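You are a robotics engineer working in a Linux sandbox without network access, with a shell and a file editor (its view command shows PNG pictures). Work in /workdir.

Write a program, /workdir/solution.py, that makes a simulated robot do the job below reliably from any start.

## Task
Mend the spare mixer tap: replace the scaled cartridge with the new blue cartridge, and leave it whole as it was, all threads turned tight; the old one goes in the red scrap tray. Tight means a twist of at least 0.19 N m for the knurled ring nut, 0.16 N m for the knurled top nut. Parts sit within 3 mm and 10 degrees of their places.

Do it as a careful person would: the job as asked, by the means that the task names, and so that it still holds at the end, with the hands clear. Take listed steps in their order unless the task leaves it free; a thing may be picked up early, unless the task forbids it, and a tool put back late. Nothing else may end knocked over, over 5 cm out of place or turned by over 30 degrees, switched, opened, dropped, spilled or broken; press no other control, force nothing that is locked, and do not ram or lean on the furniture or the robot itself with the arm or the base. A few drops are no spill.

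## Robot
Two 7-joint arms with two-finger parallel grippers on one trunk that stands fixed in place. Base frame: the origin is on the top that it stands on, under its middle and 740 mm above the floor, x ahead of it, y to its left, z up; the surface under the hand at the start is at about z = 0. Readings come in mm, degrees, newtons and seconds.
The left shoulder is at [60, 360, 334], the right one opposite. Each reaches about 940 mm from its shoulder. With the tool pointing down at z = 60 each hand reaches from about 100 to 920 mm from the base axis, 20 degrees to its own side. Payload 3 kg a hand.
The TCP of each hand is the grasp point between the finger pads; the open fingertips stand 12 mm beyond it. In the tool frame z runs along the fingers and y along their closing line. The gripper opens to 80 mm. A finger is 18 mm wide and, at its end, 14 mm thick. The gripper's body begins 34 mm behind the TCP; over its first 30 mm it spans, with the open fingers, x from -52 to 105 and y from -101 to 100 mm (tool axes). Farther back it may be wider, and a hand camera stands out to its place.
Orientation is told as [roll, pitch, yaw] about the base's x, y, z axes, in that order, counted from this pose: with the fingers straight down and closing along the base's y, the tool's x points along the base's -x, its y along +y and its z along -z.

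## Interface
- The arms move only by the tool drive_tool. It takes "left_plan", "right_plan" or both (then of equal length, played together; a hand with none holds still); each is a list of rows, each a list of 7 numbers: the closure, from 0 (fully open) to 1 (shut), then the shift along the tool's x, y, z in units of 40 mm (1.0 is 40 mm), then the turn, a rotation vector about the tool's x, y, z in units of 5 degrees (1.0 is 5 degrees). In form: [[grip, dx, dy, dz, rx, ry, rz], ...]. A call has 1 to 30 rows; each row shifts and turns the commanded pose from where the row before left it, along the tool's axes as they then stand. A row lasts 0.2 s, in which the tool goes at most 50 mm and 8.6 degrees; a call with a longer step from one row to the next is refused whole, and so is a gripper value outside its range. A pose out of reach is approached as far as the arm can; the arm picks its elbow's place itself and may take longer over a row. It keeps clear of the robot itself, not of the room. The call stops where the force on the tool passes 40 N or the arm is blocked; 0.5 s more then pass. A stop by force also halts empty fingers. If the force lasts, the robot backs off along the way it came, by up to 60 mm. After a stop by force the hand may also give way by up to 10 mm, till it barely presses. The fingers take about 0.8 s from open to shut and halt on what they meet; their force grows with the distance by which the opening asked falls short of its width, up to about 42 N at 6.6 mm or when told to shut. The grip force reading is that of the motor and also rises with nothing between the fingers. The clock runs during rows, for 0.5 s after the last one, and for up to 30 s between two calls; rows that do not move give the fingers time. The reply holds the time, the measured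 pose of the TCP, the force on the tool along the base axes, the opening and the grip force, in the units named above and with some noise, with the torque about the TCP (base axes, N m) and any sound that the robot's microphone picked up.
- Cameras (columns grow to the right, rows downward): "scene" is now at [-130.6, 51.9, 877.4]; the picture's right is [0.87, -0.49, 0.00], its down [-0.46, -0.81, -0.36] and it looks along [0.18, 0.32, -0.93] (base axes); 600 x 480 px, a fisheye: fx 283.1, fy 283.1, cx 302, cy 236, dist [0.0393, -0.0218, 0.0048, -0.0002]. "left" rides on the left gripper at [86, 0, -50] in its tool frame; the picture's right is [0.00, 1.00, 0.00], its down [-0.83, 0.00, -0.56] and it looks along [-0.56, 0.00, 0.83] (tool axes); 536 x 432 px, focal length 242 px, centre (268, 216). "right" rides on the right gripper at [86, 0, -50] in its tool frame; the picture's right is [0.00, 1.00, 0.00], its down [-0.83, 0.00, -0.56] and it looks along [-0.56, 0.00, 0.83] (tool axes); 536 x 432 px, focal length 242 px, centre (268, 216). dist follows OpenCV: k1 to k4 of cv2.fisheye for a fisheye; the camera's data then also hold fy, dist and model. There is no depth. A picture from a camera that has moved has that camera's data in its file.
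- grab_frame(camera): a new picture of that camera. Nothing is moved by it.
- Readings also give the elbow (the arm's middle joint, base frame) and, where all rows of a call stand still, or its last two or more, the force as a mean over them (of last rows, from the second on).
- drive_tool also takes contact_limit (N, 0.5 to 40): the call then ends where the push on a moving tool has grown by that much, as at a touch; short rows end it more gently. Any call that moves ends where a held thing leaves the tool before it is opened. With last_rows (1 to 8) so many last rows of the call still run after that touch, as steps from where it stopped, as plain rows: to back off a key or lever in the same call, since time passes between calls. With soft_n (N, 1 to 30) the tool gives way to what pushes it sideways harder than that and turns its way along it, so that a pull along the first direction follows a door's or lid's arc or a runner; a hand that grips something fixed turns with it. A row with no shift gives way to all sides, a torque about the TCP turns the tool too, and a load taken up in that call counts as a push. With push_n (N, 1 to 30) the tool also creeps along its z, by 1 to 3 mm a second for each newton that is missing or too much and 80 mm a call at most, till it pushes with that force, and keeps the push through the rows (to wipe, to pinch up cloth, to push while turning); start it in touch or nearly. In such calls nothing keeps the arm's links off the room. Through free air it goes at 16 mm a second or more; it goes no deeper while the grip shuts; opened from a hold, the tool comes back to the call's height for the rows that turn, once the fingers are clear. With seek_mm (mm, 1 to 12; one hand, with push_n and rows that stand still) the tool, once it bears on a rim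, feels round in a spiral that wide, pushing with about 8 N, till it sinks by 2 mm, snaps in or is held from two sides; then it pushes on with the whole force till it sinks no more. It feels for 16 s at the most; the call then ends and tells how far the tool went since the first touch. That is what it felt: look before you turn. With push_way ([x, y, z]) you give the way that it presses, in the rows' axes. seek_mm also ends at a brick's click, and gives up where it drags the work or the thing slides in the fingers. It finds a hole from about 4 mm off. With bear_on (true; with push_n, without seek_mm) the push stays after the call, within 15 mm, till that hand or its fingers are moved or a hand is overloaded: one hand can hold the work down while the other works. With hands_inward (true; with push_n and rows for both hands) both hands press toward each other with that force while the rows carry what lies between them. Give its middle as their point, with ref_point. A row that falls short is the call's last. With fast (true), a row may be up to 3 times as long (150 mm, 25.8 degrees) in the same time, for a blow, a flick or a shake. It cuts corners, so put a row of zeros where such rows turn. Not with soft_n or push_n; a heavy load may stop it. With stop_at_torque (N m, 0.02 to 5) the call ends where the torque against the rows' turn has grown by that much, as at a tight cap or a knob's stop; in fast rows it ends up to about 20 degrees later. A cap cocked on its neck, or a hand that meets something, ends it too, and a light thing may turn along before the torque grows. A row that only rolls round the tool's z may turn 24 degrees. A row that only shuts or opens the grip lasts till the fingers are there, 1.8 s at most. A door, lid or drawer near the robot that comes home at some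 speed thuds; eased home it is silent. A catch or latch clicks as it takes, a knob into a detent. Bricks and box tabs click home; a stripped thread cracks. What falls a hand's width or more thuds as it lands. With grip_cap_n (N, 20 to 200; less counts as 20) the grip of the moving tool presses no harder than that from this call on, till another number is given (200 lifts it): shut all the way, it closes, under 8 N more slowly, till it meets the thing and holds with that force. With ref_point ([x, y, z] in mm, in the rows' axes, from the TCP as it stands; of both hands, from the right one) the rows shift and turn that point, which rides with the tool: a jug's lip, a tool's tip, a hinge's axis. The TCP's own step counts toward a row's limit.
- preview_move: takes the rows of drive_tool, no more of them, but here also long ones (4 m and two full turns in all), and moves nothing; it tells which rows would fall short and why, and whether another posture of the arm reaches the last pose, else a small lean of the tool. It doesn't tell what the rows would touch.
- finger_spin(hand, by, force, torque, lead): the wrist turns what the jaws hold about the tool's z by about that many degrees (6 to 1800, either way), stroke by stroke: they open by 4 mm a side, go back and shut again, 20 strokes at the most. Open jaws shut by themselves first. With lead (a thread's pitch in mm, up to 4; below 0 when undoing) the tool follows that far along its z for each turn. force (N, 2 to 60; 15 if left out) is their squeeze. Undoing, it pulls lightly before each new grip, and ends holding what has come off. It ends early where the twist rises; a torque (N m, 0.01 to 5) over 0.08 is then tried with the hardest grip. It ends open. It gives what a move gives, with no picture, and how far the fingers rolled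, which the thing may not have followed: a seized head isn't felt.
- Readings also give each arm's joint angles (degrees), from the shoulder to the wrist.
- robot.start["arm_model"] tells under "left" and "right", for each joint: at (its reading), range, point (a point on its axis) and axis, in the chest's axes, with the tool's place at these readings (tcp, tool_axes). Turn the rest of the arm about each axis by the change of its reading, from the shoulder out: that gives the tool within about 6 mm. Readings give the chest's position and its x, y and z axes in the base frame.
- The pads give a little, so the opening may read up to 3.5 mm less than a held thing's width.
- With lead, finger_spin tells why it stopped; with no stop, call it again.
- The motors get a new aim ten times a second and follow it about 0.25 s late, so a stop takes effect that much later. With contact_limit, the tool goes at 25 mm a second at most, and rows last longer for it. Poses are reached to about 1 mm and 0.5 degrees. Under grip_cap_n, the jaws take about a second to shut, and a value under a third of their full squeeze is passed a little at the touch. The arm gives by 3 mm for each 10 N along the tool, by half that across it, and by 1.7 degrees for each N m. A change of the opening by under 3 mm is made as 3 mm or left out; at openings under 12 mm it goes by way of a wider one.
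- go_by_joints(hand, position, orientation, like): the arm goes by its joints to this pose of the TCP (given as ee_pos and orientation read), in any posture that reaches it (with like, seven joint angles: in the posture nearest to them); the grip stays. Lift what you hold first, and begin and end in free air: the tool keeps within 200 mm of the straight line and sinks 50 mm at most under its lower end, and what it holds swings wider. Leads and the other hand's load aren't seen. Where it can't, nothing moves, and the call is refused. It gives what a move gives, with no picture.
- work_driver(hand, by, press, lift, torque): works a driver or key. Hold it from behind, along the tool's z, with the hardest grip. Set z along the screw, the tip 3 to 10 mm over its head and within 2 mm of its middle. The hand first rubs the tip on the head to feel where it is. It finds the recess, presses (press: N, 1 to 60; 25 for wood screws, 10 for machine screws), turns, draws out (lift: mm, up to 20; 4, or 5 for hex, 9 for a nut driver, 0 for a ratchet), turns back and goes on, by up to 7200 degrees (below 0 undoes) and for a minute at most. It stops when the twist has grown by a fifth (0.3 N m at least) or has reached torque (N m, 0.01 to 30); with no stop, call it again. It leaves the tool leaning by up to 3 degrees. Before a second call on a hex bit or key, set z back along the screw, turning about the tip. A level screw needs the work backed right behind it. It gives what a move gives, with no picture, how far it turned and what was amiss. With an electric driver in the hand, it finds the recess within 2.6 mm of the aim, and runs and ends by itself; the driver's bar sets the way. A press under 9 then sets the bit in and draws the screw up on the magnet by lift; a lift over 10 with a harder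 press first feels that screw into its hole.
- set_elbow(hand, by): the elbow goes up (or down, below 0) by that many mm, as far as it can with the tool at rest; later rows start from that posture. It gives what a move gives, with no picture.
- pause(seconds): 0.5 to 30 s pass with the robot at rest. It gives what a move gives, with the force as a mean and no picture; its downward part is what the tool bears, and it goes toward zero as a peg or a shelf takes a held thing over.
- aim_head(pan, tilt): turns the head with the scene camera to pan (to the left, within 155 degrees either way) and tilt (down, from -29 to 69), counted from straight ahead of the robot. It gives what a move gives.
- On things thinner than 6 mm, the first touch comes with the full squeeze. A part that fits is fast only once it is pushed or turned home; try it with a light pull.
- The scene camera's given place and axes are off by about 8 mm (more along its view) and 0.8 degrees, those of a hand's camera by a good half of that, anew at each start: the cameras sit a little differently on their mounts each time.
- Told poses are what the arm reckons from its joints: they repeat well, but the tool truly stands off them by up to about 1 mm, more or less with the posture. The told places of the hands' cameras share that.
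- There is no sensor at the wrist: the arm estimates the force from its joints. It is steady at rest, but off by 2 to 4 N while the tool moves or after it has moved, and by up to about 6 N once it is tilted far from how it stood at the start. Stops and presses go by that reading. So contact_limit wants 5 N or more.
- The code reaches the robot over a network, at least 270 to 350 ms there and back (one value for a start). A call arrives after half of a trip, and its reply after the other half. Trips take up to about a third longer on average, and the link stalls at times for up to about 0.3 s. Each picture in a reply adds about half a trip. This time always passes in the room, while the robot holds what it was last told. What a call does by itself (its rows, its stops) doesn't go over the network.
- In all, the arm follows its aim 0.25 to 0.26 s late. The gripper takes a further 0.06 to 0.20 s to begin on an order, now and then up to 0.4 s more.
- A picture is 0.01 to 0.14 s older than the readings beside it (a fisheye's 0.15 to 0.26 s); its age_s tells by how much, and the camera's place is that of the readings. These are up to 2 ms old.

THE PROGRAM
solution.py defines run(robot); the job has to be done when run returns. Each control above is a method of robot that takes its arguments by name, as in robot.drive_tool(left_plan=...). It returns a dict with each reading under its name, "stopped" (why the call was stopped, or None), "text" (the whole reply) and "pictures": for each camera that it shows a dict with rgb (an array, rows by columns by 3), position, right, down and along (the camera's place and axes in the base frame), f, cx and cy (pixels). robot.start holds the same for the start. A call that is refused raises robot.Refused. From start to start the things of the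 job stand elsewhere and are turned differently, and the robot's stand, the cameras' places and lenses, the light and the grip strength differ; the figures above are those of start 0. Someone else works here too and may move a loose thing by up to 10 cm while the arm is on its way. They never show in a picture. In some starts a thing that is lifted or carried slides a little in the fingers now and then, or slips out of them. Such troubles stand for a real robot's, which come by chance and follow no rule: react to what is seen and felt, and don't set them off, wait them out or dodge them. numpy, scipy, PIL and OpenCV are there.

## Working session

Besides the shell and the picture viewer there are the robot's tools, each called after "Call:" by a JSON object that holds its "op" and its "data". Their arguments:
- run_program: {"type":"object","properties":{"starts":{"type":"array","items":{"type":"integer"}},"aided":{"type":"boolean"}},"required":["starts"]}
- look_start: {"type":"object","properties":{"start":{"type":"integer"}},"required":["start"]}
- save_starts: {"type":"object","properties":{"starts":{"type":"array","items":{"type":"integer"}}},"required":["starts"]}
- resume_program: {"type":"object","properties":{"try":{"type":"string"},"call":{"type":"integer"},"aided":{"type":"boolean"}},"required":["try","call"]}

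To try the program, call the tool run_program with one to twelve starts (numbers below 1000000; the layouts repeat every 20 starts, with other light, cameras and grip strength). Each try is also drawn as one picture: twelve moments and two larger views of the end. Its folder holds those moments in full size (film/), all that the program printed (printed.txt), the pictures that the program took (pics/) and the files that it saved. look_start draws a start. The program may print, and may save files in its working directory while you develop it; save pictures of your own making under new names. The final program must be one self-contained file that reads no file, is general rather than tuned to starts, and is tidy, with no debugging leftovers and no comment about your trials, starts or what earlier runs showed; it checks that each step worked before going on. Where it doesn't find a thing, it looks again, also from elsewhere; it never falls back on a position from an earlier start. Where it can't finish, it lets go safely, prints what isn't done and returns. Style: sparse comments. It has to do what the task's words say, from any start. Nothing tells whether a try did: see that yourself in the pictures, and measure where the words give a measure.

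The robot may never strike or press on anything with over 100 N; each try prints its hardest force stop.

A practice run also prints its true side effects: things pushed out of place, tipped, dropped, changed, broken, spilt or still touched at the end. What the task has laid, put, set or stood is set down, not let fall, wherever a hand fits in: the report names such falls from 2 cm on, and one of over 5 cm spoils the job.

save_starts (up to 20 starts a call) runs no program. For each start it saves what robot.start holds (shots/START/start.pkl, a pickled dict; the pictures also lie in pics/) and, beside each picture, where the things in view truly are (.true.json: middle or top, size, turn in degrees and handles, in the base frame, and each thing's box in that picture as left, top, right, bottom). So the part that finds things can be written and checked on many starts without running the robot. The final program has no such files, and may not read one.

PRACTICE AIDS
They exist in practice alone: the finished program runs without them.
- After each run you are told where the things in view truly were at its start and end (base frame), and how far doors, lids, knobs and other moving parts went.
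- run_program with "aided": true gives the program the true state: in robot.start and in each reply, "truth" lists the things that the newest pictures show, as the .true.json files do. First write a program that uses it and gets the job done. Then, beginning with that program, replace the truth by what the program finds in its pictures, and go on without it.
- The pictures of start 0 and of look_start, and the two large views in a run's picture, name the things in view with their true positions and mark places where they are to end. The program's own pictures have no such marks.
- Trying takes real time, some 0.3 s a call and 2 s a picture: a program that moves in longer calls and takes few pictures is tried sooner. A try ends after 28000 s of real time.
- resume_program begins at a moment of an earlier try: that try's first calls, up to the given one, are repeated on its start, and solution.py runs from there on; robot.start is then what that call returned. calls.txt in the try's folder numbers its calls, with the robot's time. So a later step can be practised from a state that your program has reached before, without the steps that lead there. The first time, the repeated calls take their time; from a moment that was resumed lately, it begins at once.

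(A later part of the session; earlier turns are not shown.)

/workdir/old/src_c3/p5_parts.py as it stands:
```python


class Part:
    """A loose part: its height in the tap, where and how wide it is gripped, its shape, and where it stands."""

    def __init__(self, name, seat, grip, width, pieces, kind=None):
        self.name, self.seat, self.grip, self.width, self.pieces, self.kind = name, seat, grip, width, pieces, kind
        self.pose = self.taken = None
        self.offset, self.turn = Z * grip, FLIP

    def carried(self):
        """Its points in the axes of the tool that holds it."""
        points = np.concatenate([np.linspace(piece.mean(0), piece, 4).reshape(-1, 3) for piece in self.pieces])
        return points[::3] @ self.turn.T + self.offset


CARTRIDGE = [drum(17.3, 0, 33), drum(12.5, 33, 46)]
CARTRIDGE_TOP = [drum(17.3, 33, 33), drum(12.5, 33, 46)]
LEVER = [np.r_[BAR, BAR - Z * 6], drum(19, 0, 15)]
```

```bash
cd /workdir; cat src/p5_parts.py; sed -n 1,430p src/p6_job.py
```

```text
class Part:
    """A part of the tap. Heights in the tap are those of its foot; the others count from its foot.

    rims: the circles (radius, height) that show on it; hollow: the radius of the opening in its foot;
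    grip, width: where and how wide it is held; entry: where it starts to go onto the tap; rest: where
    it then comes to lie; seat: where it is home; probe: the opening with which the fingertips feel its top."""

    def __init__(self, name, rims, height, hollow, grip, width, entry, rest, seat, probe, extra=()):
        self.name, self.height, self.width = name, height, width
        self.entry, self.rest, self.seat, self.probe = entry, rest, seat, probe
        self.form = rims, hollow, grip, list(extra)
        self.pose = self.grasp = None
        self.sure = self.fallen = False
        self.raised = 0.0
        self.pitches = (0,) if extra else (0, 90, 180) if hollow else (0, 90)
        self.lie(0)
        self.held(0, 0)

    def lie(self, pitch):
        """Take the shape that it has upright (0), on its side (90) or upside down (180)."""
        rims, hollow, grip, extra = self.form
        radius, shoulder = rims[0][0], rims[1][1]
        waist = shoulder / 2 if hollow else grip
        self.pitch, self.middle = pitch, Z * {0: waist, 90: radius, 180: self.height - waist}[pitch]
        self.grip = max(radius if pitch == 90 else grip, 17) if pitch else grip

        def laid(pieces):
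            return [(piece - Z * waist) @ rot(Y * pitch).T + self.middle for piece in pieces]

        self.pieces = laid([drum(radius, 0, rims[-1][1]), drum(7, 0, self.height)] + extra)
        self.outline = laid([drum(radius, 0, shoulder)])
        if pitch == 90:
            self.flats = self.outline = self.outline + laid([] if hollow else [drum(rims[2][0], shoulder, rims[2][1])])
        else:
            rims = [rims[1], rims[0], (hollow, 0)] + rims[2:] if pitch else rims
            self.flats = laid([drum(r, z, z) for r, z in rims])
            self.outline += self.flats[1:]

    def held(self, turn, lean):
        """Take it as held by a hand that is turned and leant so against it."""
        self.turn = tool(turn, lean).T
        self.offset = self.turn @ -Z * self.grip

    def carried(self):
        """Its points in the axes of the tool that holds it."""
        points = np.concatenate([np.linspace(piece.mean(0), piece, 4).reshape(-1, 3) for piece in self.pieces])
        return points[::3] @ self.turn.T + self.offset


def cartridge(name):
    return Part(name, [(17.3, 0), (17.3, 33), (12.5, 46)], 72, 0, 49, 24.8, 101, 71, 71, 0)


CARTRIDGE = [drum(17.3, 0, 33), drum(12.5, 33, 46)]
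CARTRIDGE_TOP = [drum(17.3, 33, 33), drum(12.5, 33, 46)]


class Workplace:
    """The two arms and what is known of the bench: looking round, and travelling over it."""

    PARKED = [-140, 15, 0, 110, 0, 55, 0]

    def __init__(self, robot):
        self.robot = robot
        self.left, self.right = self.arms = [Arm(robot, "left"), Arm(robot, "right")]
        self.left.pair = self.right.pair = self.arms
        self.worker = self.right
        self.bench = Bench()
        self.nut = Part("top nut", [(12, 0), (11.6, 12.6)], 15, 3.3, 14, 23.3, 143, 137.4, 133, 0)
        self.lever = Part("lever", [(18.5, 0), (18.6, 14.3), (17.3, 16.3)], 16.3, 5, 14.5, 37.4, 143, 117, 117, 16,
                          [np.r_[BAR, BAR - Z * 6]])
        self.dome = Part("dome", [(25.7, 0), (25, 20.3), (13.8, 27)], 27, 24, 22, 50.5, 107, 90.3, 89, 30)
        self.ring = Part("ring nut", [(23.2, 0), (23, 15), (13.3, 15.3)], 15, 20, 14.5, 45.7, 104, 97, 92, 37)
        self.old, self.new = cartridge("old cartridge"), cartridge("new cartridge")

    def station(self, arm, azimuth, radius=430, z=400):
        """Two pictures, side by side, from high over the bench."""
        arm.swing(at(arm.shoulder + heading(azimuth) * radius, z), azimuth, 25, 380)
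        first = arm.look()
        arm.move(arm.aim_p + arm.aim_R[:, 1] * 35)
        return first, arm.look()

    def park_left(self):
        self.left.swing(at(self.left.shoulder + heading(125) * 520, 380), 125, 0, 330)
        self.left.take_posture(self.PARKED)

    def use(self, arm):
        """Bring this arm out, with the other one out of its way."""
        left, right = self.arms
        if arm is left and self.worker is right:
            self.straighten(right)
            right.move(at(right.aim_p, max(right.aim_p[2], 240)))
            right.swing(at(right.shoulder + heading(45) * 560, 380), 45, 0, 380)
            right.take_posture(right.posture(at(right.shoulder + heading(20) * 470, 400), 20))
            left.take_posture(left.posture(at(left.shoulder + heading(125) * 520, 380), 125))
        elif arm is right and self.worker is left:
            self.park_left()
        self.worker = arm
        return arm

    def seek(self, views, find, name):
        """What find makes of the views; till it finds its thing, more are taken from elsewhere."""
        left, right = self.arms
        for arm, azimuth, radius in ((right, 52, 540), (right, 25, 540), (left, 20, 380), (left, -25, 380), (left, 55, 380)):
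            found = find()
            if found is not None:
                return found
            pair = self.station(self.use(arm), azimuth, radius, 380)
            views.append(pair[0])
        raise Failed(f"the {name} was not found")

    def survey(self):
        """Find the tap, the tray and the new cartridge, and map all else that stands on the bench."""
        left, right = self.arms
        pairs = [self.station(right, 10)] + [self.station(left, azimuth) for azimuth in (-40, 0, 35, 70)]
        self.park_left()
        pairs += [self.station(right, azimuth) for azimuth in (38, 66)]
        views = [first for first, _ in pairs]
        for arm in self.arms:
            calibrate(arm, views)

        def tap():
            rough, score = spot(views, "wood", 15, 58, 35, at([330, 100], 0), 300)
            note("wood", score)
            if score < 0.1:
                return None
            azimuth = bearing(rough - self.use(right).shoulder)
            right.swing(at(right.shoulder + heading(55) * 500, 300), azimuth - 85, 0, 300)
            for twist in (-175, -90, 0, 88):
                right.swing(at(rough, 230), azimuth - twist, 0, 230)
                views.append(right.look())
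            pose = find_tap(views[-4:], rough)
            return None if pose is None else refine(self.arms, views, pose)

        def tray():
            rough, score = spot(views, "red", 10, 55, 35)
            pose, share = locate(views, TRAY, "red", [np.r_[rough, yaw] for yaw in (0, 45, 90, 135)], [10, 10, 0, 30], (10, 6, 3, 2))
            note("red", score, share)
            return pose if score > 0.25 and share > 0.12 else None

        def new():
            rough, score = spot(views, "blue", 25, 17, 22)
            note("blue", score)
            return locate(views, CARTRIDGE_TOP, "blue", [np.r_[rough, 0]], [8, 8, 0, 0], (6, 4, 2))[0] if score > 0.25 else None

        self.tap = self.seek(views, tap, "tap")
        self.axis, self.spout = at(self.tap, 0), self.tap[3]
        self.azimuth = bearing(self.axis - right.shoulder)
        self.tray, self.new.pose = self.seek(views, tray, "tray"), self.seek(views, new, "new cartridge")
        for view in views:
            self.bench.carve(view)
        for pair in pairs:
            self.bench.measure(*pair)
        for name, pieces, pose in (("tap", TAP, self.tap), ("tray", TRAY_SHELL, self.tray), (self.new.name, self.new.pieces, self.new.pose)):
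            self.bench.put(name, placed(pieces, pose))
        self.bench.conclude([arm.shoulder for arm in self.arms])
        self.bench.put("spindle", placed([drum(26, 0, 148), box(0, 100, -14, 14, 0, 130)], self.tap))

    def floor(self, places):
        """The height of the board or the tray's floor at these places, else that of the bench."""
        board, tray = (self.bench.footprint(*placed(pieces, pose)) for pieces, pose in ((BOARD, self.tap), (TRAY, self.tray)))
        return np.maximum(17.0 * board, 4.0 * tray)[self.bench.cells(places)]

    def lack(self, arm, poses, margin):
        """How much higher the hand and its load must go to pass through these poses."""
        points = hand_points(arm.opening)
        if arm.load:
            points = np.r_[points, arm.load.carried()]
        points = np.concatenate([points @ R.T + p for p, R in poses])
        forearm = np.concatenate([arm.forearm(p, R) for p, R in poses])
        return max(0.0, 15 - self.bench.room(points, margin), 15 - self.bench.headroom(forearm), 85 - points[:, 2].min())

    def straighten(self, arm):
        """Bring an elbow that has strayed sideways back over the arm's line."""
        elbow = arm.chain(arm.q)[3][3] - arm.shoulder
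        if abs(np.cross(heading(bearing(arm.p - arm.shoulder)), elbow)[2]) < 50:
            return
        for _ in range(4):
            goal = arm.posture(arm.aim_p, arm.yaw, arm.lean, spare=2)
            if goal is None:
                return
            lack = self.lack(arm, [arm.chain(q)[:2] for q in np.linspace(arm.q, goal, 15)], 25)
            if not lack:
                try:
                    return arm.take_posture(goal)
                except self.robot.Refused:
                    lack = 40
            arm.move(arm.aim_p + Z * min(lack + 20, 120))

    def course(self, arm, p, yaw, lean, variant=0):
        """Poses that lead to a goal over all that stands on the bench and clear of the robot, or None."""
        if arm.posture(p, yaw, lean) is None:
            return None
        along, first = arm.route(p, yaw, lean), arm.route(p, yaw, lean, 0)
        routes = sorted([along, first], key=len) + [arm.route(p, yaw, lean, share) for share in (1, 0.5)]
        for poses in routes[variant:] + routes[:variant]:
            need = ndimage.maximum_filter1d([pose[0][2] + self.lack(arm, [pose], 20) for pose in poses], 3)
            heights = np.minimum(np.maximum.accumulate(need), np.maximum.accumulate(need[::-1])[::-1])
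            poses = [(at(place, z), R) for (place, R), z in zip(poses, heights)] + [(p, tool(yaw, lean))]
            if arm.can(poses):
                return poses
        return None

    def reaches(self, arm, p, yaw, lean=0.0):
        return self.course(arm, p, yaw, lean) is not None

    def go(self, arm, p, yaw, lean=0.0):
        if gap(arm.aim_p, p) < 3 and abs(wrap(arm.yaw - yaw)) + abs(arm.lean - lean) < 3 and arm.move(p, yaw, lean):
            return
        for attempt in range(4):
            self.straighten(arm)
            poses = self.course(arm, p, yaw, lean, attempt)
            if poses and arm.follow(poses[:-1]):
                self.straighten(arm)
                if arm.follow(poses[-1:]):
                    return
            note("go", str(poses is None), _extra(arm.reply)[:150])
            if poses:
                arm.retrace(poses)
            else:
                self.make_room(arm)
        raise Unreached("the arm did not get where it was sent")

    def make_room(self, arm):
        """Go up and toward the middle of the arm's reach, as far as the robot's own body allows."""
        middle = arm.shoulder + heading(45 if arm is self.right else 0) * 520
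        for rise, way in ((30, 80), (0, 80), (0, 30), (40, 0)):
            p = arm.aim_p + Z * rise + unit(at(middle - arm.p, 0)) * way
            poses = [(at(place, p[2] + self.lack(arm, [(p, arm.aim_R)], 20)), arm.aim_R) for place in (arm.aim_p, p)]
            if arm.can(poses):
                return arm.follow(poses)

    def views_of(self, place, count=2, aside=0.0, levels=((150, 0), (200, 0), (170, 35), (240, 35), (300, 20))):
        """Pictures of a place from straight above it, or so far aside, each with the hand turned another way."""
        arm = self.worker
        if not arm.load:
            arm = self.use(self.right if gap(place, self.right.shoulder) < 790 else self.left)
            arm.open(80)
        views, used = [], []
        azimuth = bearing(place[:3] - arm.shoulder)
        for z, lean in levels:
            lean = arm.lean if arm.load else lean
            for twist in (0, -90, 80, -45, 40, -170, -130):
                yaw = azimuth - twist
                p = at(place[:3] - tool(yaw, lean) @ (View.PLACE - X * aside), z)
                if all(abs(wrap(yaw - other)) > 35 for other in used) and len(views) < count:
                    if not self.lack(arm, [(p, tool(yaw, lean))], 10) and self.reaches(arm, p, yaw, lean):
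                        try:
                            self.go(arm, p, yaw, lean)
                        except Unreached:
                            continue
                        views.append(arm.look())
                        used.append(yaw)
        return views


class Handler(Workplace):
    """Finding loose parts, picking them up and standing them down."""

    def mark(self, part, pose):
        part.pose = pose
        self.bench.put(part.name, [] if pose is None else placed(part.pieces, pose))

    def sightings(self, views, part, reach):
        """Poses within reach of its last one in which the views may show a part as it lies now, each with its score."""
        near, yaws = part.pose, np.arange(0, 360, 10) if part.pitch == 90 else part.pose[3:]
        grid, scores = likeness(views, part.flats, near, reach, yaws)
        taken = self.bench.under(grid, part.width * 0.3, part.name) > self.floor(grid) + 3
        score, found = scores.max(0) - 0.3 * taken, []
        peaks = np.argwhere(score == ndimage.maximum_filter(score, 15))
        for i, j in sorted(peaks, key=lambda peak: -score[tuple(peak)])[:4]:
            start = np.r_[grid[i, j], self.floor(grid[i, j]), yaws[scores[:, i, j].argmax()]]
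            pose, share = locate(views, part.outline, None, [start], [3, 3, 0, 6 * (part.pitch == 90)], (6, 4, 2))
            top = placed([drum(10, 30, 33) - X * 30 * (part.pitch == 90)], pose)[0]
            blue = max(view.sample(colour(view, "blue"), view.project(top)).mean() for view in views)
            if (blue > 0.3) == (part is self.new):
                found.append((share + score[i, j], pose, part.pitch))
        return found

    def spy(self, views, part, reach=125, any_way=False):
        """The pose of a part within reach of where it was last, or None; with any_way it may have tipped over."""
        was, found = part.pitch, []
        for pitch in part.pitches if any_way else [was]:
            part.lie(pitch)
            found += [(score + 0.15 * (gap(pose, part.pose) < 6) * (not any_way), pose, pitch)
                      for score, pose, pitch in self.sightings(views, part, reach)]
        found.sort(key=lambda entry: -entry[0])
        note("spy", part, views, found)
        if not found or found[0][0] < 0.65:
            return part.lie(was)
        _, pose, pitch = found[0]
        part.lie(pitch)
        if part is self.lever:
            pose[3], share = bar_angle(views, pose, range(0, 360, 5))
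            note("bar", part, views, pose, share)
        elif pitch == 90 and part.height < 50:
            pose[3] = part.pose[3] + wrap(pose[3] - part.pose[3], 180)
        return pose

    def search(self, part):
        """Find a part from above: where it was last, and then round about and however it may lie."""
        views, last = [], part.pose
        for shift in [None] * (not part.fallen) + [[0, 0], [0, 130], [0, -130], [120, 0], [-120, 0]]:
            if shift is None:
                close = self.views_of(last)
                pose = self.spy(close, part) if close else None
            else:
                part.fallen, part.pose = True, last
                views += self.views_of(last[:3] + at(shift, 0), 1, 0, ((230, 30), (280, 20), (230, 0)))
                pose = self.spy(views, part, 180 + 60 * any(shift), True) if views else None
            if pose is not None and (part.fallen or gap(pose, last) > 30):
                self.mark(part, pose)
                close = self.views_of(pose, 2, 45 * part.fallen)
                views += close
                pose = self.spy(close or views, part, 25, part.fallen)
                if pose is not None and part.fallen and not part.pitch:
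                    part.pose, close = pose, self.views_of(pose) or views
                    pose = self.spy(close, part, 10)
            if pose is not None:
                if part is self.new and not part.pitch:
                    pose[3] = lug_angle(close or views, pose)
                    note("lug", part, close, pose, 0)
                part.sure, part.fallen, part.grasp = True, False, None
                return self.mark(part, pose)
        raise Failed(f"the {part.name} was not found")

    def grasps(self, arm, p, part, yaws, leans=(0,), margins=(20, 15, 10, 5)):
        """The yaws and leans in which the open hand has room at p, the roomiest and most upright first."""
        points, options = hand_points(part.width + 16), []
        azimuth = bearing(p - arm.shoulder)
        for lean in leans:
            for yaw in yaws:
                hand = points @ tool(yaw, lean).T + p
                margin = next((m for m in margins if self.bench.room(hand, m, part.name) > 5), 0)
                if margin and self.bench.headroom(arm.forearm(p, tool(yaw, lean))) > 5 and arm.posture(p, yaw, lean) is not None:
                    options.append((margin - 0.5 * abs(lean) - 0.02 * abs(wrap(yaw - azimuth)), yaw, lean))
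        return sorted(options, reverse=True)

    def goals(self, arm, part, turn, lean):
        """Poses of the tool, turned and leant so against a part, that put it where it belongs; the best first."""
        if part is self.old:
            spots = sorted(([x, y, 0] for x in (-26, -13, 0, 13, 26) for y in (-16, 0, 16)), key=np.linalg.norm)
            points = part.carried()
            for margin in (20, 10, 5):
                for p in spots @ rot(Z * self.tray[3]).T + at(self.tray, 4 + part.grip):
                    yaws = [yaw for yaw in self.tray[3] + np.arange(0, 360, 22.5)
                            if self.bench.under(points @ tool(yaw, lean).T + p, 5, part.name).max() <= 4]
                    for _, yaw, _ in self.grasps(arm, p, part, yaws, [lean], [margin])[:6]:
                        yield p, yaw
            return
        p = at(self.axis, part.rest + part.grip)
        yaws = {self.lever: [self.spout + turn], self.new: [self.spout + 90 + turn]}.get(part, [])
        if part is not self.lever:
            yaws += [bearing(p - arm.shoulder) - twist for twist in (92, 2, -45, 45, -90, 135, -135, 180)]
        for yaw in yaws:
            if arm.posture(p, yaw, lean) is not None:
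                yield p, yaw

    def choose_grasp(self, part):
        """The arm, yaw and lean with which a part can be taken and brought where it belongs."""
        p, facing = part.pose[:3] + Z * part.grip, part.pose[3]
        turns = np.arange(0, 360, 10)
        if part is self.lever or part.pitch:
            turns = turns[np.abs(wrap(turns, 180)) <= 40 * (not part.pitch)]
        for arm in (self.right, self.left):
            options = self.grasps(arm, p, part, facing + turns, (0, 15, -15, 30, -30, 40))
            if part is self.new:
                keyed = lambda yaw, lean: arm.posture(at(self.axis, 120), self.spout + 90 + yaw - facing, lean) is not None
                options = sorted(((worth + 7 * keyed(yaw, lean), yaw, lean) for worth, yaw, lean in options), reverse=True)
            if part.grasp and part.grasp[0] is arm:
                options = self.grasps(arm, p, part, [part.grasp[1]], [part.grasp[2]]) + options
            goals = {}
            for _, yaw, lean in options[:60]:
                key = (lean, yaw if part is self.lever or part.pitch else 0)
                if key not in goals:
                    part.held(yaw - facing, lean)
                    goals[key] = next(self.goals(arm, part, yaw - facing, lean), None)
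                if goals[key] and self.reaches(self.use(arm), p, yaw, lean):
                    return arm, yaw, lean
        raise Failed(f"the {part.name} cannot be reached")

    def shut(self, arm, part, force=200):
        arm.drive(arm.jaws(0), grip_cap_n=force)
        return abs(arm.opening - part.width) < 2.5

    def hold(self, arm, part, pose):
        """Note that the arm holds the part that stood in this pose."""
        part.offset, part.turn = arm.R.T @ (pose[:3] - arm.p) * [1, 0, 1], arm.R.T @ rot(Z * pose[3])
        arm.load, part.sure = part, False
        self.mark(part, None)
        note("hold", part, arm)

    def seize(self, arm, part, yaw, lean):
        """Come down on a part, take hold and lift it a little; false where it was not there to be held."""
        p, above = part.pose[:3] + Z * part.grip, arm.aim_p
        if not arm.feel(p + Z * 3, 5, 9):
            arm.settle(p, yaw, lean)
            if self.shut(arm, part):
                self.hold(arm, part, part.pose)
                if arm.feel(p + Z * 25, 5, 25):
                    raise Failed(f"the {part.name} is stuck")
                return True
            arm.open(min(arm.opening + 20, 80) if arm.opening > part.width else part.width + 16)
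        arm.move(above)
        return False

    def pick(self, arm, part, yaw, lean):
        """Go over a part, see that it is still there, and take it; false where it is not."""
        self.use(arm).open(part.width + 16)
        self.go(arm, part.pose[:3] + Z * (part.grip + 60), yaw, lean)
        seen = self.spy([arm.look()], part)
        if seen is not None:
            off, turned = gap(seen, part.pose), abs(wrap(seen[3] - part.pose[3]))
            if off > 6 or part is not self.nut and not part.pitch and (off > 2 or turned > 4 or not part.grasp):
                self.mark(part, seen)
            if off < 6 and turned < 8 and self.seize(arm, part, yaw, lean):
                return True
        part.sure = False
        return False

    def take(self, part):
        """Pick a part up from the bench, upright; gives the arm that holds it."""
        for _ in range(10):
            if not part.sure or part is self.nut:
                self.search(part)
            if part.pitch and part is not self.old:
                self.stand_up(part)
                continue
            arm, yaw, lean = self.choose_grasp(part)
            if self.pick(arm, part, yaw, lean):
                return arm
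        raise Failed(f"the {part.name} could not be picked up")

    def free_place(self, arm, part, leans=(0.0,)):
        """The tool's pose that puts a part on a free place near the tap, with room for the hand in these leans, or None."""
        bench, fingers = self.bench, hand_points(part.width + 16)
        touch, low = (-(points @ tool(0, leans[0]).T)[:, 2].min() for points in (part.carried(), fingers))
        if low > touch + 10:
            return None
        free = bench.heights(part.width / 2 + 5, part.name)[::2, ::2] == 0
        places = bench.xy[::2, ::2][free]
        cost = np.linalg.norm(places - self.axis[:2], axis=1)
        cost += 3 * np.maximum(215 - np.linalg.norm(places - self.left.shoulder[:2], axis=1), 0)
        reach = np.linalg.norm(places - arm.shoulder[:2], axis=1)
        cost += 9 * np.maximum((430 if arm is self.right else 300) - reach, 0) + 9 * np.maximum(reach - 730, 0)
        toward = (places - arm.shoulder[:2]) / reach[:, None]
        cost += 3 * np.maximum(130 - np.abs(toward @ [-arm.shoulder[1], arm.shoulder[0]]), 0)
        cost[places[:, 0] > 570] = np.inf
        order = np.argsort(cost)[:1200]
        places, cost = np.c_[places[order], np.full(len(order), max(touch, low + 1.5))], cost[order]
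        yaws = np.arange(0, 360, 15)
        costs = np.full((len(yaws), len(places)), np.inf)
        for row, yaw in zip(costs, yaws):
            turns = [tool(yaw, lean) for lean in leans]
            hand = places[:, None] + np.concatenate([fingers @ R.T for R in turns])
            foot = places[:, None] + part.carried() @ turns[0].T
            clear = np.min([bench.headroom(arm.forearm(places, R)) for R in turns], axis=0) > 20
            for margin in (8, 15, 25):
                bare = bench.under(foot, min(margin + 4, 18), part.name).max(1) == 0
                fits = clear & bare & (bench.room(hand, margin, part.name) > 5)
                row[fits] = cost[fits] - 3 * margin
        for _ in range(400):
            row, column = np.unravel_index(costs.argmin(), costs.shape)
            if not np.isfinite(costs[row, column]):
                break
            p, yaw = places[column], yaws[row]
            if all(arm.posture(p, yaw, lean) is not None for lean in leans):
                poses = self.course(arm, p, yaw, leans[0])
                if poses and (len(leans) == 1 or arm.can(poses[::4] + [(p, tool(yaw, lean)) for lean in leans])):
                    return p, yaw
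            costs[np.ix_(np.abs(wrap(yaws - yaw)) < 20, np.linalg.norm(places - p, axis=1) < 22)] = np.inf
        return None

    def parking(self, arm, part, lean):
        place = self.free_place(arm, part, [lean])
        if place is None:
            raise Failed(f"there is no room for the {part.name}")
        return place

    def share_out(self):
        """Choose a place on the bench for each part that comes off, the largest first."""
        self.bench.put("scrap", placed([box(-45, 45, -35, 35, 0, 78)], self.tray))
        self.places = {}
        for part in (self.lever, self.dome, self.ring, self.nut):
            p, yaw = self.places[part] = self.parking(self.right, part, 0)
```

```bash
cd /workdir; sed -n 430,840p src/p6_job.py
```

```text
            p, yaw = self.places[part] = self.parking(self.right, part, 0)
            fingers = box(-10, 10, -part.width / 2 - 22, part.width / 2 + 22, 0, 1)
            self.bench.put(f"place of {part.name}", placed(part.pieces + [fingers], np.r_[at(p, 0), yaw]))
        self.bench.put("scrap", [])

    def touch_down(self, arm, part, p):
        """Lower the held part till it stands at p; false where something else was in the way."""
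        above = arm.aim_p
        note("carry", part, arm)
        if arm.feel(p + Z * (16 if part is self.lever else 10), 5, 9) or not arm.feel(p - Z * 7, 1.5):
            arm.move(above)
            return False
        note("down", part, arm, p)
        self.mark(part, np.r_[at(arm.p + arm.R @ part.offset, self.floor(p)), bearing(arm.R @ part.turn[:, 0])])
        return True

    def set_down(self, arm, part, p, yaw):
        if not self.touch_down(arm, part, p):
            return False
        arm.open(part.width + 14)
        part.grasp = (arm, yaw, arm.lean)
        arm.move(p + Z * 60)
        seen = self.spy([arm.look()], part, 15)
        part.sure = seen is not None and gap(seen, part.pose) < 6
        return True

    def lay_aside(self, arm, part):
        self.bench.put(f"place of {part.name}", [])
        for attempt in range(3):
            p, yaw = self.places.pop(part, (None, None))
            if p is None or self.bench.under(p, part.width / 2 + 4) > 0 or not self.grasps(arm, p, part, [yaw], [arm.lean]):
                p, yaw = self.parking(arm, part, arm.lean)
            self.go(arm, p + Z * 60, yaw, arm.lean)
            if self.set_down(arm, part, p, yaw):
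                return part.sure or self.search(part)
            self.bench.put(f"in the way of {part.name} {attempt}", [drum(40, 0, 80) + at(p, 0)])
        raise Failed(f"the {part.name} could not be set down")

    def tipping_plans(self, part):
        """Ways to tip a part: the arm, its first grasp, where it takes it again leant (or None), and where it sets it down."""
        p, facing = part.pose[:3] + Z * part.grip, part.pose[3]
        least = 50 if part.pitch == 90 and part.height < 50 else 74 if part.width < 30 else 84
        for arm in (self.right, self.left):
            for angle in [angle for angle in (88, 76, 64, 52) if angle >= least]:
                for first, sense in ((-32, 1), (45, -1), (-20, 1), (30, -1), (0, 1), (15, -1)):
                    turn, last = 180 * (sense > 0), first + sense * angle
                    yaws = [facing + turn] if part.pitch == 90 else range(0, 360, 20)
                    options = self.grasps(arm, p, part, yaws, [first])[:4] + self.grasps(arm, p, part, yaws, (0, 15, -15, 30, -30))[:8]
                    grasp = next((option[1:] for option in options if self.reaches(self.use(arm), p, *option[1:])), None)
                    part.held(turn, first)
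                    end = grasp and self.free_place(arm, part, [last, 0])
                    if end:
                        part.held(turn, grasp[1])
                        between = None if grasp[1] == first else self.free_place(arm, part, [grasp[1], first])
                        if between or grasp[1] == first:
                            yield arm, turn, grasp, between and (*between, first), (*end, last)

    def stand_up(self, part):
        """Tip a fallen part a quarter turn toward upright: take it with the hand leant one way, set it down leant the other."""
        arm, turn, grasp, between, end = next(self.tipping_plans(part), [None] * 5)
        if arm is None:
            raise Failed(f"the {part.name} has fallen over and cannot be stood up")
        note("plan", part.name, part.pitch, arm.side, str((turn, grasp, between, end)))
        if part.pitch == 180:
            part.pose[3] = grasp[0] - turn
        if not self.pick(arm, part, *grasp):
            return
        if between:
            p, yaw, lean = between
            self.go(arm, p + Z * 60, yaw, arm.lean)
            if not self.touch_down(arm, part, p):
                return self.lay_aside(arm, part)
            arm.open(part.width + 8)
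            arm.move(p + Z * 4)
            arm.move(p + Z * 4, yaw, lean)
            part.sure = False
            if not self.seize(arm, part, yaw, lean):
                return
        p, yaw, lean = end
        self.go(arm, p + Z * 60, yaw, lean)
        if not arm.feel(p + Z * 8, 5, 9):
            arm.feel(p - Z, 1.2)
        note("tumble", arm.p[2] - p[2], arm.force)
        middle = arm.p + arm.R @ (part.offset + part.turn @ part.middle)
        arm.open(part.width + 14)
        arm.move(p + Z * 80)
        part.lie(part.pitch - 90)
        part.fallen = True
        self.mark(part, np.r_[at(middle, 0), yaw - turn])


class Mender(Handler):
    """The work at the tap. A hand's twist is its turn from the line of its arm; it grows as a nut is tightened."""

    STROKE, TIGHT_END, LOOSE_END = 264.0, 92.0, -172.0

    def over_tap(self, opening, twist=None, height=175):
        arm = self.use(self.right)
        if gap(arm.aim_p, self.axis) > 5 or abs(arm.lean) > 1:
            self.go(arm, at(self.axis, height), self.azimuth - (self.TIGHT_END if twist is None else twist))
        else:
            arm.move(at(self.axis, max(height, arm.aim_p[2])))
        arm.drive(arm.jaws(opening) + (arm.roll(twist - self.twist()) if twist is not None else []))
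        return arm

    def twist(self):
        return wrap(self.azimuth - self.right.yaw + 40) - 40

    def standing(self, part, press=7):
        """How high above its seat the fingertips feel a part on the tap, or None where it is not there."""
        arm, home = self.over_tap(part.probe, height=200 if part in (self.old, self.new) else 175), part.seat + part.height + 12 + self.level
        if not arm.feel(at(self.axis, home + 6), 5, 9) and not arm.feel(at(self.axis, home - 4), 1.2, 7):
            arm.move(at(self.axis, 175))
            return None
        if press > 7:
            arm.feel(at(self.axis, home - 14), 1.5, press)
            note("press", part, arm)
        part.raised = arm.p[2] - home
        note("standing", part.name, part.raised)
        arm.move(at(self.axis, max(175, arm.p[2] + 15)))
        return part.raised

    def feel_tap(self):
        """Find the tap's axis by gripping the top nut from two sides, and its height by touching it."""
        nut, self.level = self.nut, 0.0
        arm = self.over_tap(nut.width + 14, self.TIGHT_END - 90)
        for twist in (self.TIGHT_END - 90, self.TIGHT_END):
            arm.move(at(self.axis, 160))
            arm.move(arm.aim_p, self.azimuth - twist)
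            arm.settle(at(self.axis, nut.seat + nut.grip + 0.5), self.azimuth - twist)
            if not self.shut(arm, nut):
                raise Failed("the top nut was missed")
            arm.drive(arm.still(4))
            across = arm.R[:, 1] * [1, 1, 0]
            self.axis = self.axis + across * (across @ (arm.p - self.axis))
            arm.open(nut.width + 14)
        self.level = self.standing(nut) or 0.0
        note("axis", self.axis - self.tap[:3])

    def regrip(self, part, z, twist, force=200):
        """Let go of a part on the tap, turn the hand to this twist and take hold again."""
        arm = self.right
        rows = arm.jaws(part.width + 12) + arm.rows([(at(self.axis, z), tool(arm.yaw))]) + arm.roll(twist - self.twist())
        arm.settle(at(self.axis, z), self.azimuth - twist, 0, rows)
        if not self.shut(arm, part, force):
            raise Failed(f"the {part.name} was missed")

    def unscrew(self, part, strokes):
        """Undo a nut; from so many strokes on, try with a light pull whether it has come off."""
        pitch, z = (1.0, 147.3) if part is self.nut else (1.5, 110.8)
        advance = pitch * self.STROKE / 360
        arm = self.over_tap(part.width + 12, self.TIGHT_END)
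        for stroke in range(1, 12):
            self.regrip(part, z, self.TIGHT_END)
            arm.drive(arm.roll(-self.STROKE, -advance) + arm.still(2))
            if stroke >= strokes:
                before = arm.p[2]
                arm.drive(arm.rows([(arm.aim_p + Z * 3, arm.aim_R)]) + arm.still(3))
                if arm.p[2] - before > 2.0 and not arm.feel(arm.aim_p + Z * 14, 4, 10):
                    return self.hold(arm, part, np.r_[arm.p - Z * part.grip, 0])
            z = min(z + advance, part.rest + part.grip) if part is self.nut else z
        raise Failed(f"the {part.name} does not come off")

    def lever_angle(self):
        """The bearing of the lever on the tap."""
        arm = self.over_tap(80)
        arm.move(at(self.axis, 235))
        angle, share = bar_angle([arm.look()], at(self.axis, self.lever.seat + self.lever.raised), self.spout + np.arange(0, 360, 5))
        note("bar", self.lever, None, np.r_[0, 0, 0, angle], share)
        return angle if share > 0.4 else self.spout

    def lift_off(self, part):
        """Take hold of a part that lies loose or is pushed onto the tap, and draw it up."""
        facing = self.lever_angle() if part is self.lever else self.spout + 90
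        self.mark(part, np.r_[at(self.axis, part.seat + part.raised), facing])
        if part is self.lever:
            arm, lean = self.right, 0
            yaw = next(yaw for yaw in facing + np.array([0, 180]) if arm.posture(at(self.axis, 150), yaw) is not None)
        elif part is self.dome:
            arm, yaw, lean = self.use(self.right), self.azimuth - self.TIGHT_END, 0
        else:
            arm, yaw, lean = self.choose_grasp(part)
        self.go(arm, at(self.axis, 175 + part.raised), yaw, lean)
        arm.open(part.width + 14)
        if not self.seize(arm, part, yaw, lean):
            raise Failed(f"the {part.name} was missed")

    def clear_tap(self, arm, part):
        arm.move(at(arm.aim_p, part.grip + (118 if part in (self.old, self.new) else 158)))
        if arm is self.right and abs(arm.lean) < 1 and self.twist() < -100:
            arm.drive(arm.roll(-40 - self.twist()))

    def fell_on_tap(self, part):
        """After a drop: true where the part is on the tap, else it is looked for."""
        note("dropped", part, self.worker)
        self.worker.move(at(self.worker.aim_p, max(self.worker.aim_p[2], 120)))
        if not part.pitch and gap(part.pose, self.axis) < 130 and self.standing(part) is not None:
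            part.fallen = False
            return True
        self.search(part)
        return False

    def remove(self, part, strokes=0):
        """Take a part off the tap and stand it on the bench."""
        for _ in range(4):
            try:
                if part in (self.nut, self.ring):
                    self.unscrew(part, strokes)
                else:
                    self.lift_off(part)
                self.clear_tap(self.worker, part)
                return self.lay_aside(self.worker, part)
            except Dropped:
                strokes = 1
                if not self.fell_on_tap(part):
                    return
        raise Failed(f"the {part.name} keeps slipping")

    def find_tray(self, views):
        """Correct the tray's pose by new pictures; true where it has stayed in its place."""
        rough, score = spot(views, "red", 10, 55, 35, self.tray, 130)
        starts = [self.tray] + [np.r_[rough, yaw] for yaw in (0, 45, 90, 135)]
        pose, share = locate(views, TRAY, "red", starts, [10, 10, 0, 30], (10, 6, 3, 2))
        note("tray", views, pose, self.tray, score, share)
        stayed = gap(pose, self.tray) < 10
        if share > 0.15:
            self.tray = pose
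            self.bench.put("tray", placed(TRAY_SHELL, pose))
        return stayed and share > 0.15

    def bin_old(self, arm):
        old = self.old
        for _ in range(4):
            goal = next((goal for goal in islice(self.goals(arm, old, 0, arm.lean), 80) if self.reaches(arm, *goal, arm.lean)), None)
            if goal is None:
                self.lay_aside(arm, old)
                arm = self.take(old)
                continue
            p, yaw = goal
            self.go(arm, p + Z * 80, yaw, arm.lean)
            if self.find_tray([arm.look()]) and self.set_down(arm, old, p, yaw):
                return
            self.find_tray(self.views_of(self.tray))
        raise Failed("the old cartridge could not be put in the tray")

    def scrap(self):
        """Draw the old cartridge out and stand it in the tray."""
        inside = True
        for _ in range(4):
            try:
                if inside:
                    self.lift_off(self.old)
                    self.clear_tap(self.worker, self.old)
                else:
                    self.take(self.old)
                return self.bin_old(self.worker)
            except Dropped:
                inside = self.fell_on_tap(self.old)
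        raise Failed("the old cartridge keeps slipping")

    def lower(self, arm, part):
        """Lower the held part till it touches; gives how high above its rest it is then."""
        arm.feel(at(arm.aim_p, part.rest + part.grip - 3.5), 2, 7)
        note("lower", part, arm)
        return arm.p[2] - part.grip - part.rest

    def fit_on(self, arm, part):
        """Put the held part on the tap and let go; false, with the part still held, where it does not go on."""
        turn, lean = arm.yaw - bearing(arm.aim_R @ part.turn[:, 0]), arm.lean
        yaw = next((yaw for p, yaw in self.goals(arm, part, turn, lean) if self.reaches(arm, p, yaw, lean)), None)
        if yaw is None:
            return False
        above = at(self.axis, 113 if part is self.new else 155) - tool(yaw, lean) @ part.offset
        self.go(arm, above + Z * 3, yaw, lean)
        arm.settle(above, yaw, lean)
        note("carry", part, arm)
        height = self.lower(arm, part)
        for _ in range(3):
            if height < 2 or part is self.new and height < 22:
                break
            arm.push(arm.still(2), 8, seek_mm=5)
            note("seek", part, arm)
            arm.move(arm.aim_p + Z)
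            height, before = self.lower(arm, part), height
            if before - height < 1.5:
                break
        for twiddle in (4, -4, 8, -8) if part is self.lever else ():
            if 9 < height < 22:
                arm.move(arm.aim_p + Z * 2, yaw + twiddle)
                height = self.lower(arm, part)
        if height > max(part.entry - part.rest - 3, 0) * (part is not self.lever) + 9 * (part is self.lever):
            arm.move(above + Z * 3)
            return False
        part.pose = np.r_[at(self.axis, part.rest + height), arm.yaw - turn]
        arm.open(part.width + 12)
        arm.move(at(arm.aim_p, 175))
        return True

    def seat_cartridge(self):
        """Turn the cartridge, where its lug lies on the tap's rim, till it drops into the slot."""
        new = self.new
        for attempt in range(4):
            height = self.standing(new)
            if height is None or height < 3:
                return height is not None
            new.pose = np.r_[at(self.axis, new.seat + height), new.pose[3]]
            if attempt:
                new.pose[3] = lug_angle(self.views_of(self.axis), new.pose)
            turn = wrap(self.spout + 90 - new.pose[3])
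            arm = self.over_tap(new.width + 12, turn / 2 - 40)
            self.regrip(new, new.pose[2] + new.grip, turn / 2 - 40)
            for twiddle in (0, 11, -11, 22, -22, 33, -33):
                arm.move(at(self.axis, new.pose[2] + new.grip + 2.5))
                arm.drive(arm.roll(twiddle - turn / 2 - 40 - self.twist()))
                if self.lower(arm, new) < 5:
                    break
            arm.open(new.width + 12)
        return False

    def tight(self, need, idle):
        """Turn on in small steps; true where the wrist feels the twist, or the pads climb over the nut's flats with it."""
        arm, twists, widths = self.right, [], []
        for _ in range(8):
            arm.drive(arm.roll(4) + arm.still(5))
            twists.append(arm.torque[2] - idle)
            widths.append(arm.opening)
            if len(twists) > 1 and min(twists[-2:]) > need + 0.08:
                note("torque", twists, widths)
                return True
        note("torque", twists, widths)
        climbed = np.max(widths - np.minimum.accumulate(widths)) > 0.1
        return climbed and max(twists) > need and np.mean(twists) > need / 2

    def screw(self, part):
        """Run a nut down briskly, then slowly till it is tight."""
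        pitch, strokes, angle, lowest, force, need = (1.0, 5, 264, 147.3, 200, 0.16) if part is self.nut else (1.5, 4, 240, 111.8, 28, 0.19)
        arm, idle, z = self.over_tap(part.width + 12), [], part.rest + part.grip
        for stroke in range(strokes):
            self.regrip(part, z, self.LOOSE_END, force)
            if stroke == 0:
                arm.move(arm.aim_p - Z * 1.5)
            for _ in range(2):
                arm.drive(arm.roll(angle / 2, pitch * angle / 720) + arm.still(4))
                idle.append(arm.torque[2])
            z = max(z - pitch * angle / 360, lowest)
        note("idle", idle)
        for _ in range(4):
            self.regrip(part, lowest, self.LOOSE_END, force)
            while self.twist() < self.TIGHT_END - 40:
                angle = min(self.TIGHT_END - 30 - self.twist(), 190)
                watch = {"stop_at_torque": 0.35} if part is self.ring else {}
                arm.drive(arm.roll(angle, pitch * angle / 500, 5 if watch else 8), **watch)
                if self.tight(need, np.median(idle)):
                    arm.open(part.width + 12)
                    return True
        arm.open(part.width + 12)
        return False

    def make_fast(self, part):
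        """Bring a part that lies on the tap home, and feel whether it is."""
        if part is self.new:
            return self.seat_cartridge()
        if part in (self.nut, self.ring) and not self.screw(part):
            return False
        height = self.standing(part, 28 if part is self.dome else 7)
        return height is not None and height < 2 and (part is not self.lever or abs(wrap(self.lever_angle() - self.spout)) < 8)

    def install(self, part):
        for _ in range(5):
            try:
                arm = self.take(part)
                if not self.fit_on(arm, part):
                    self.lay_aside(arm, part)
                    continue
            except Dropped:
                if not self.fell_on_tap(part):
                    continue
            if self.make_fast(part):
                return self.mark(part, None)
            self.remove(part, 1)
        raise Failed(f"the {part.name} did not go on")

    def mend(self):
        self.survey()
        self.share_out()
        self.feel_tap()
        self.remove(self.nut, 5)
        self.remove(self.lever)
        spindle = placed([drum(26, 0, 143)], self.tap)
        self.bench.put("spindle", spindle)
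        self.remove(self.dome)
        self.remove(self.ring, 4)
        self.bench.put("spindle", [])
        self.scrap()
        self.install(self.new)
        self.bench.put("spindle", spindle)
        for part in (self.ring, self.dome, self.lever):
            self.install(part)
        self.bench.put("spindle", placed([drum(26, 0, 148), box(0, 100, -14, 14, 0, 130)], self.tap))
        self.install(self.nut)
        self.over_tap(80)
        self.right.move(at(self.axis, 230))
        self.right.look()


def run(robot):
    try:
        Mender(robot).mend()
    except Failed as trouble:
        print("Not done:", trouble)
```

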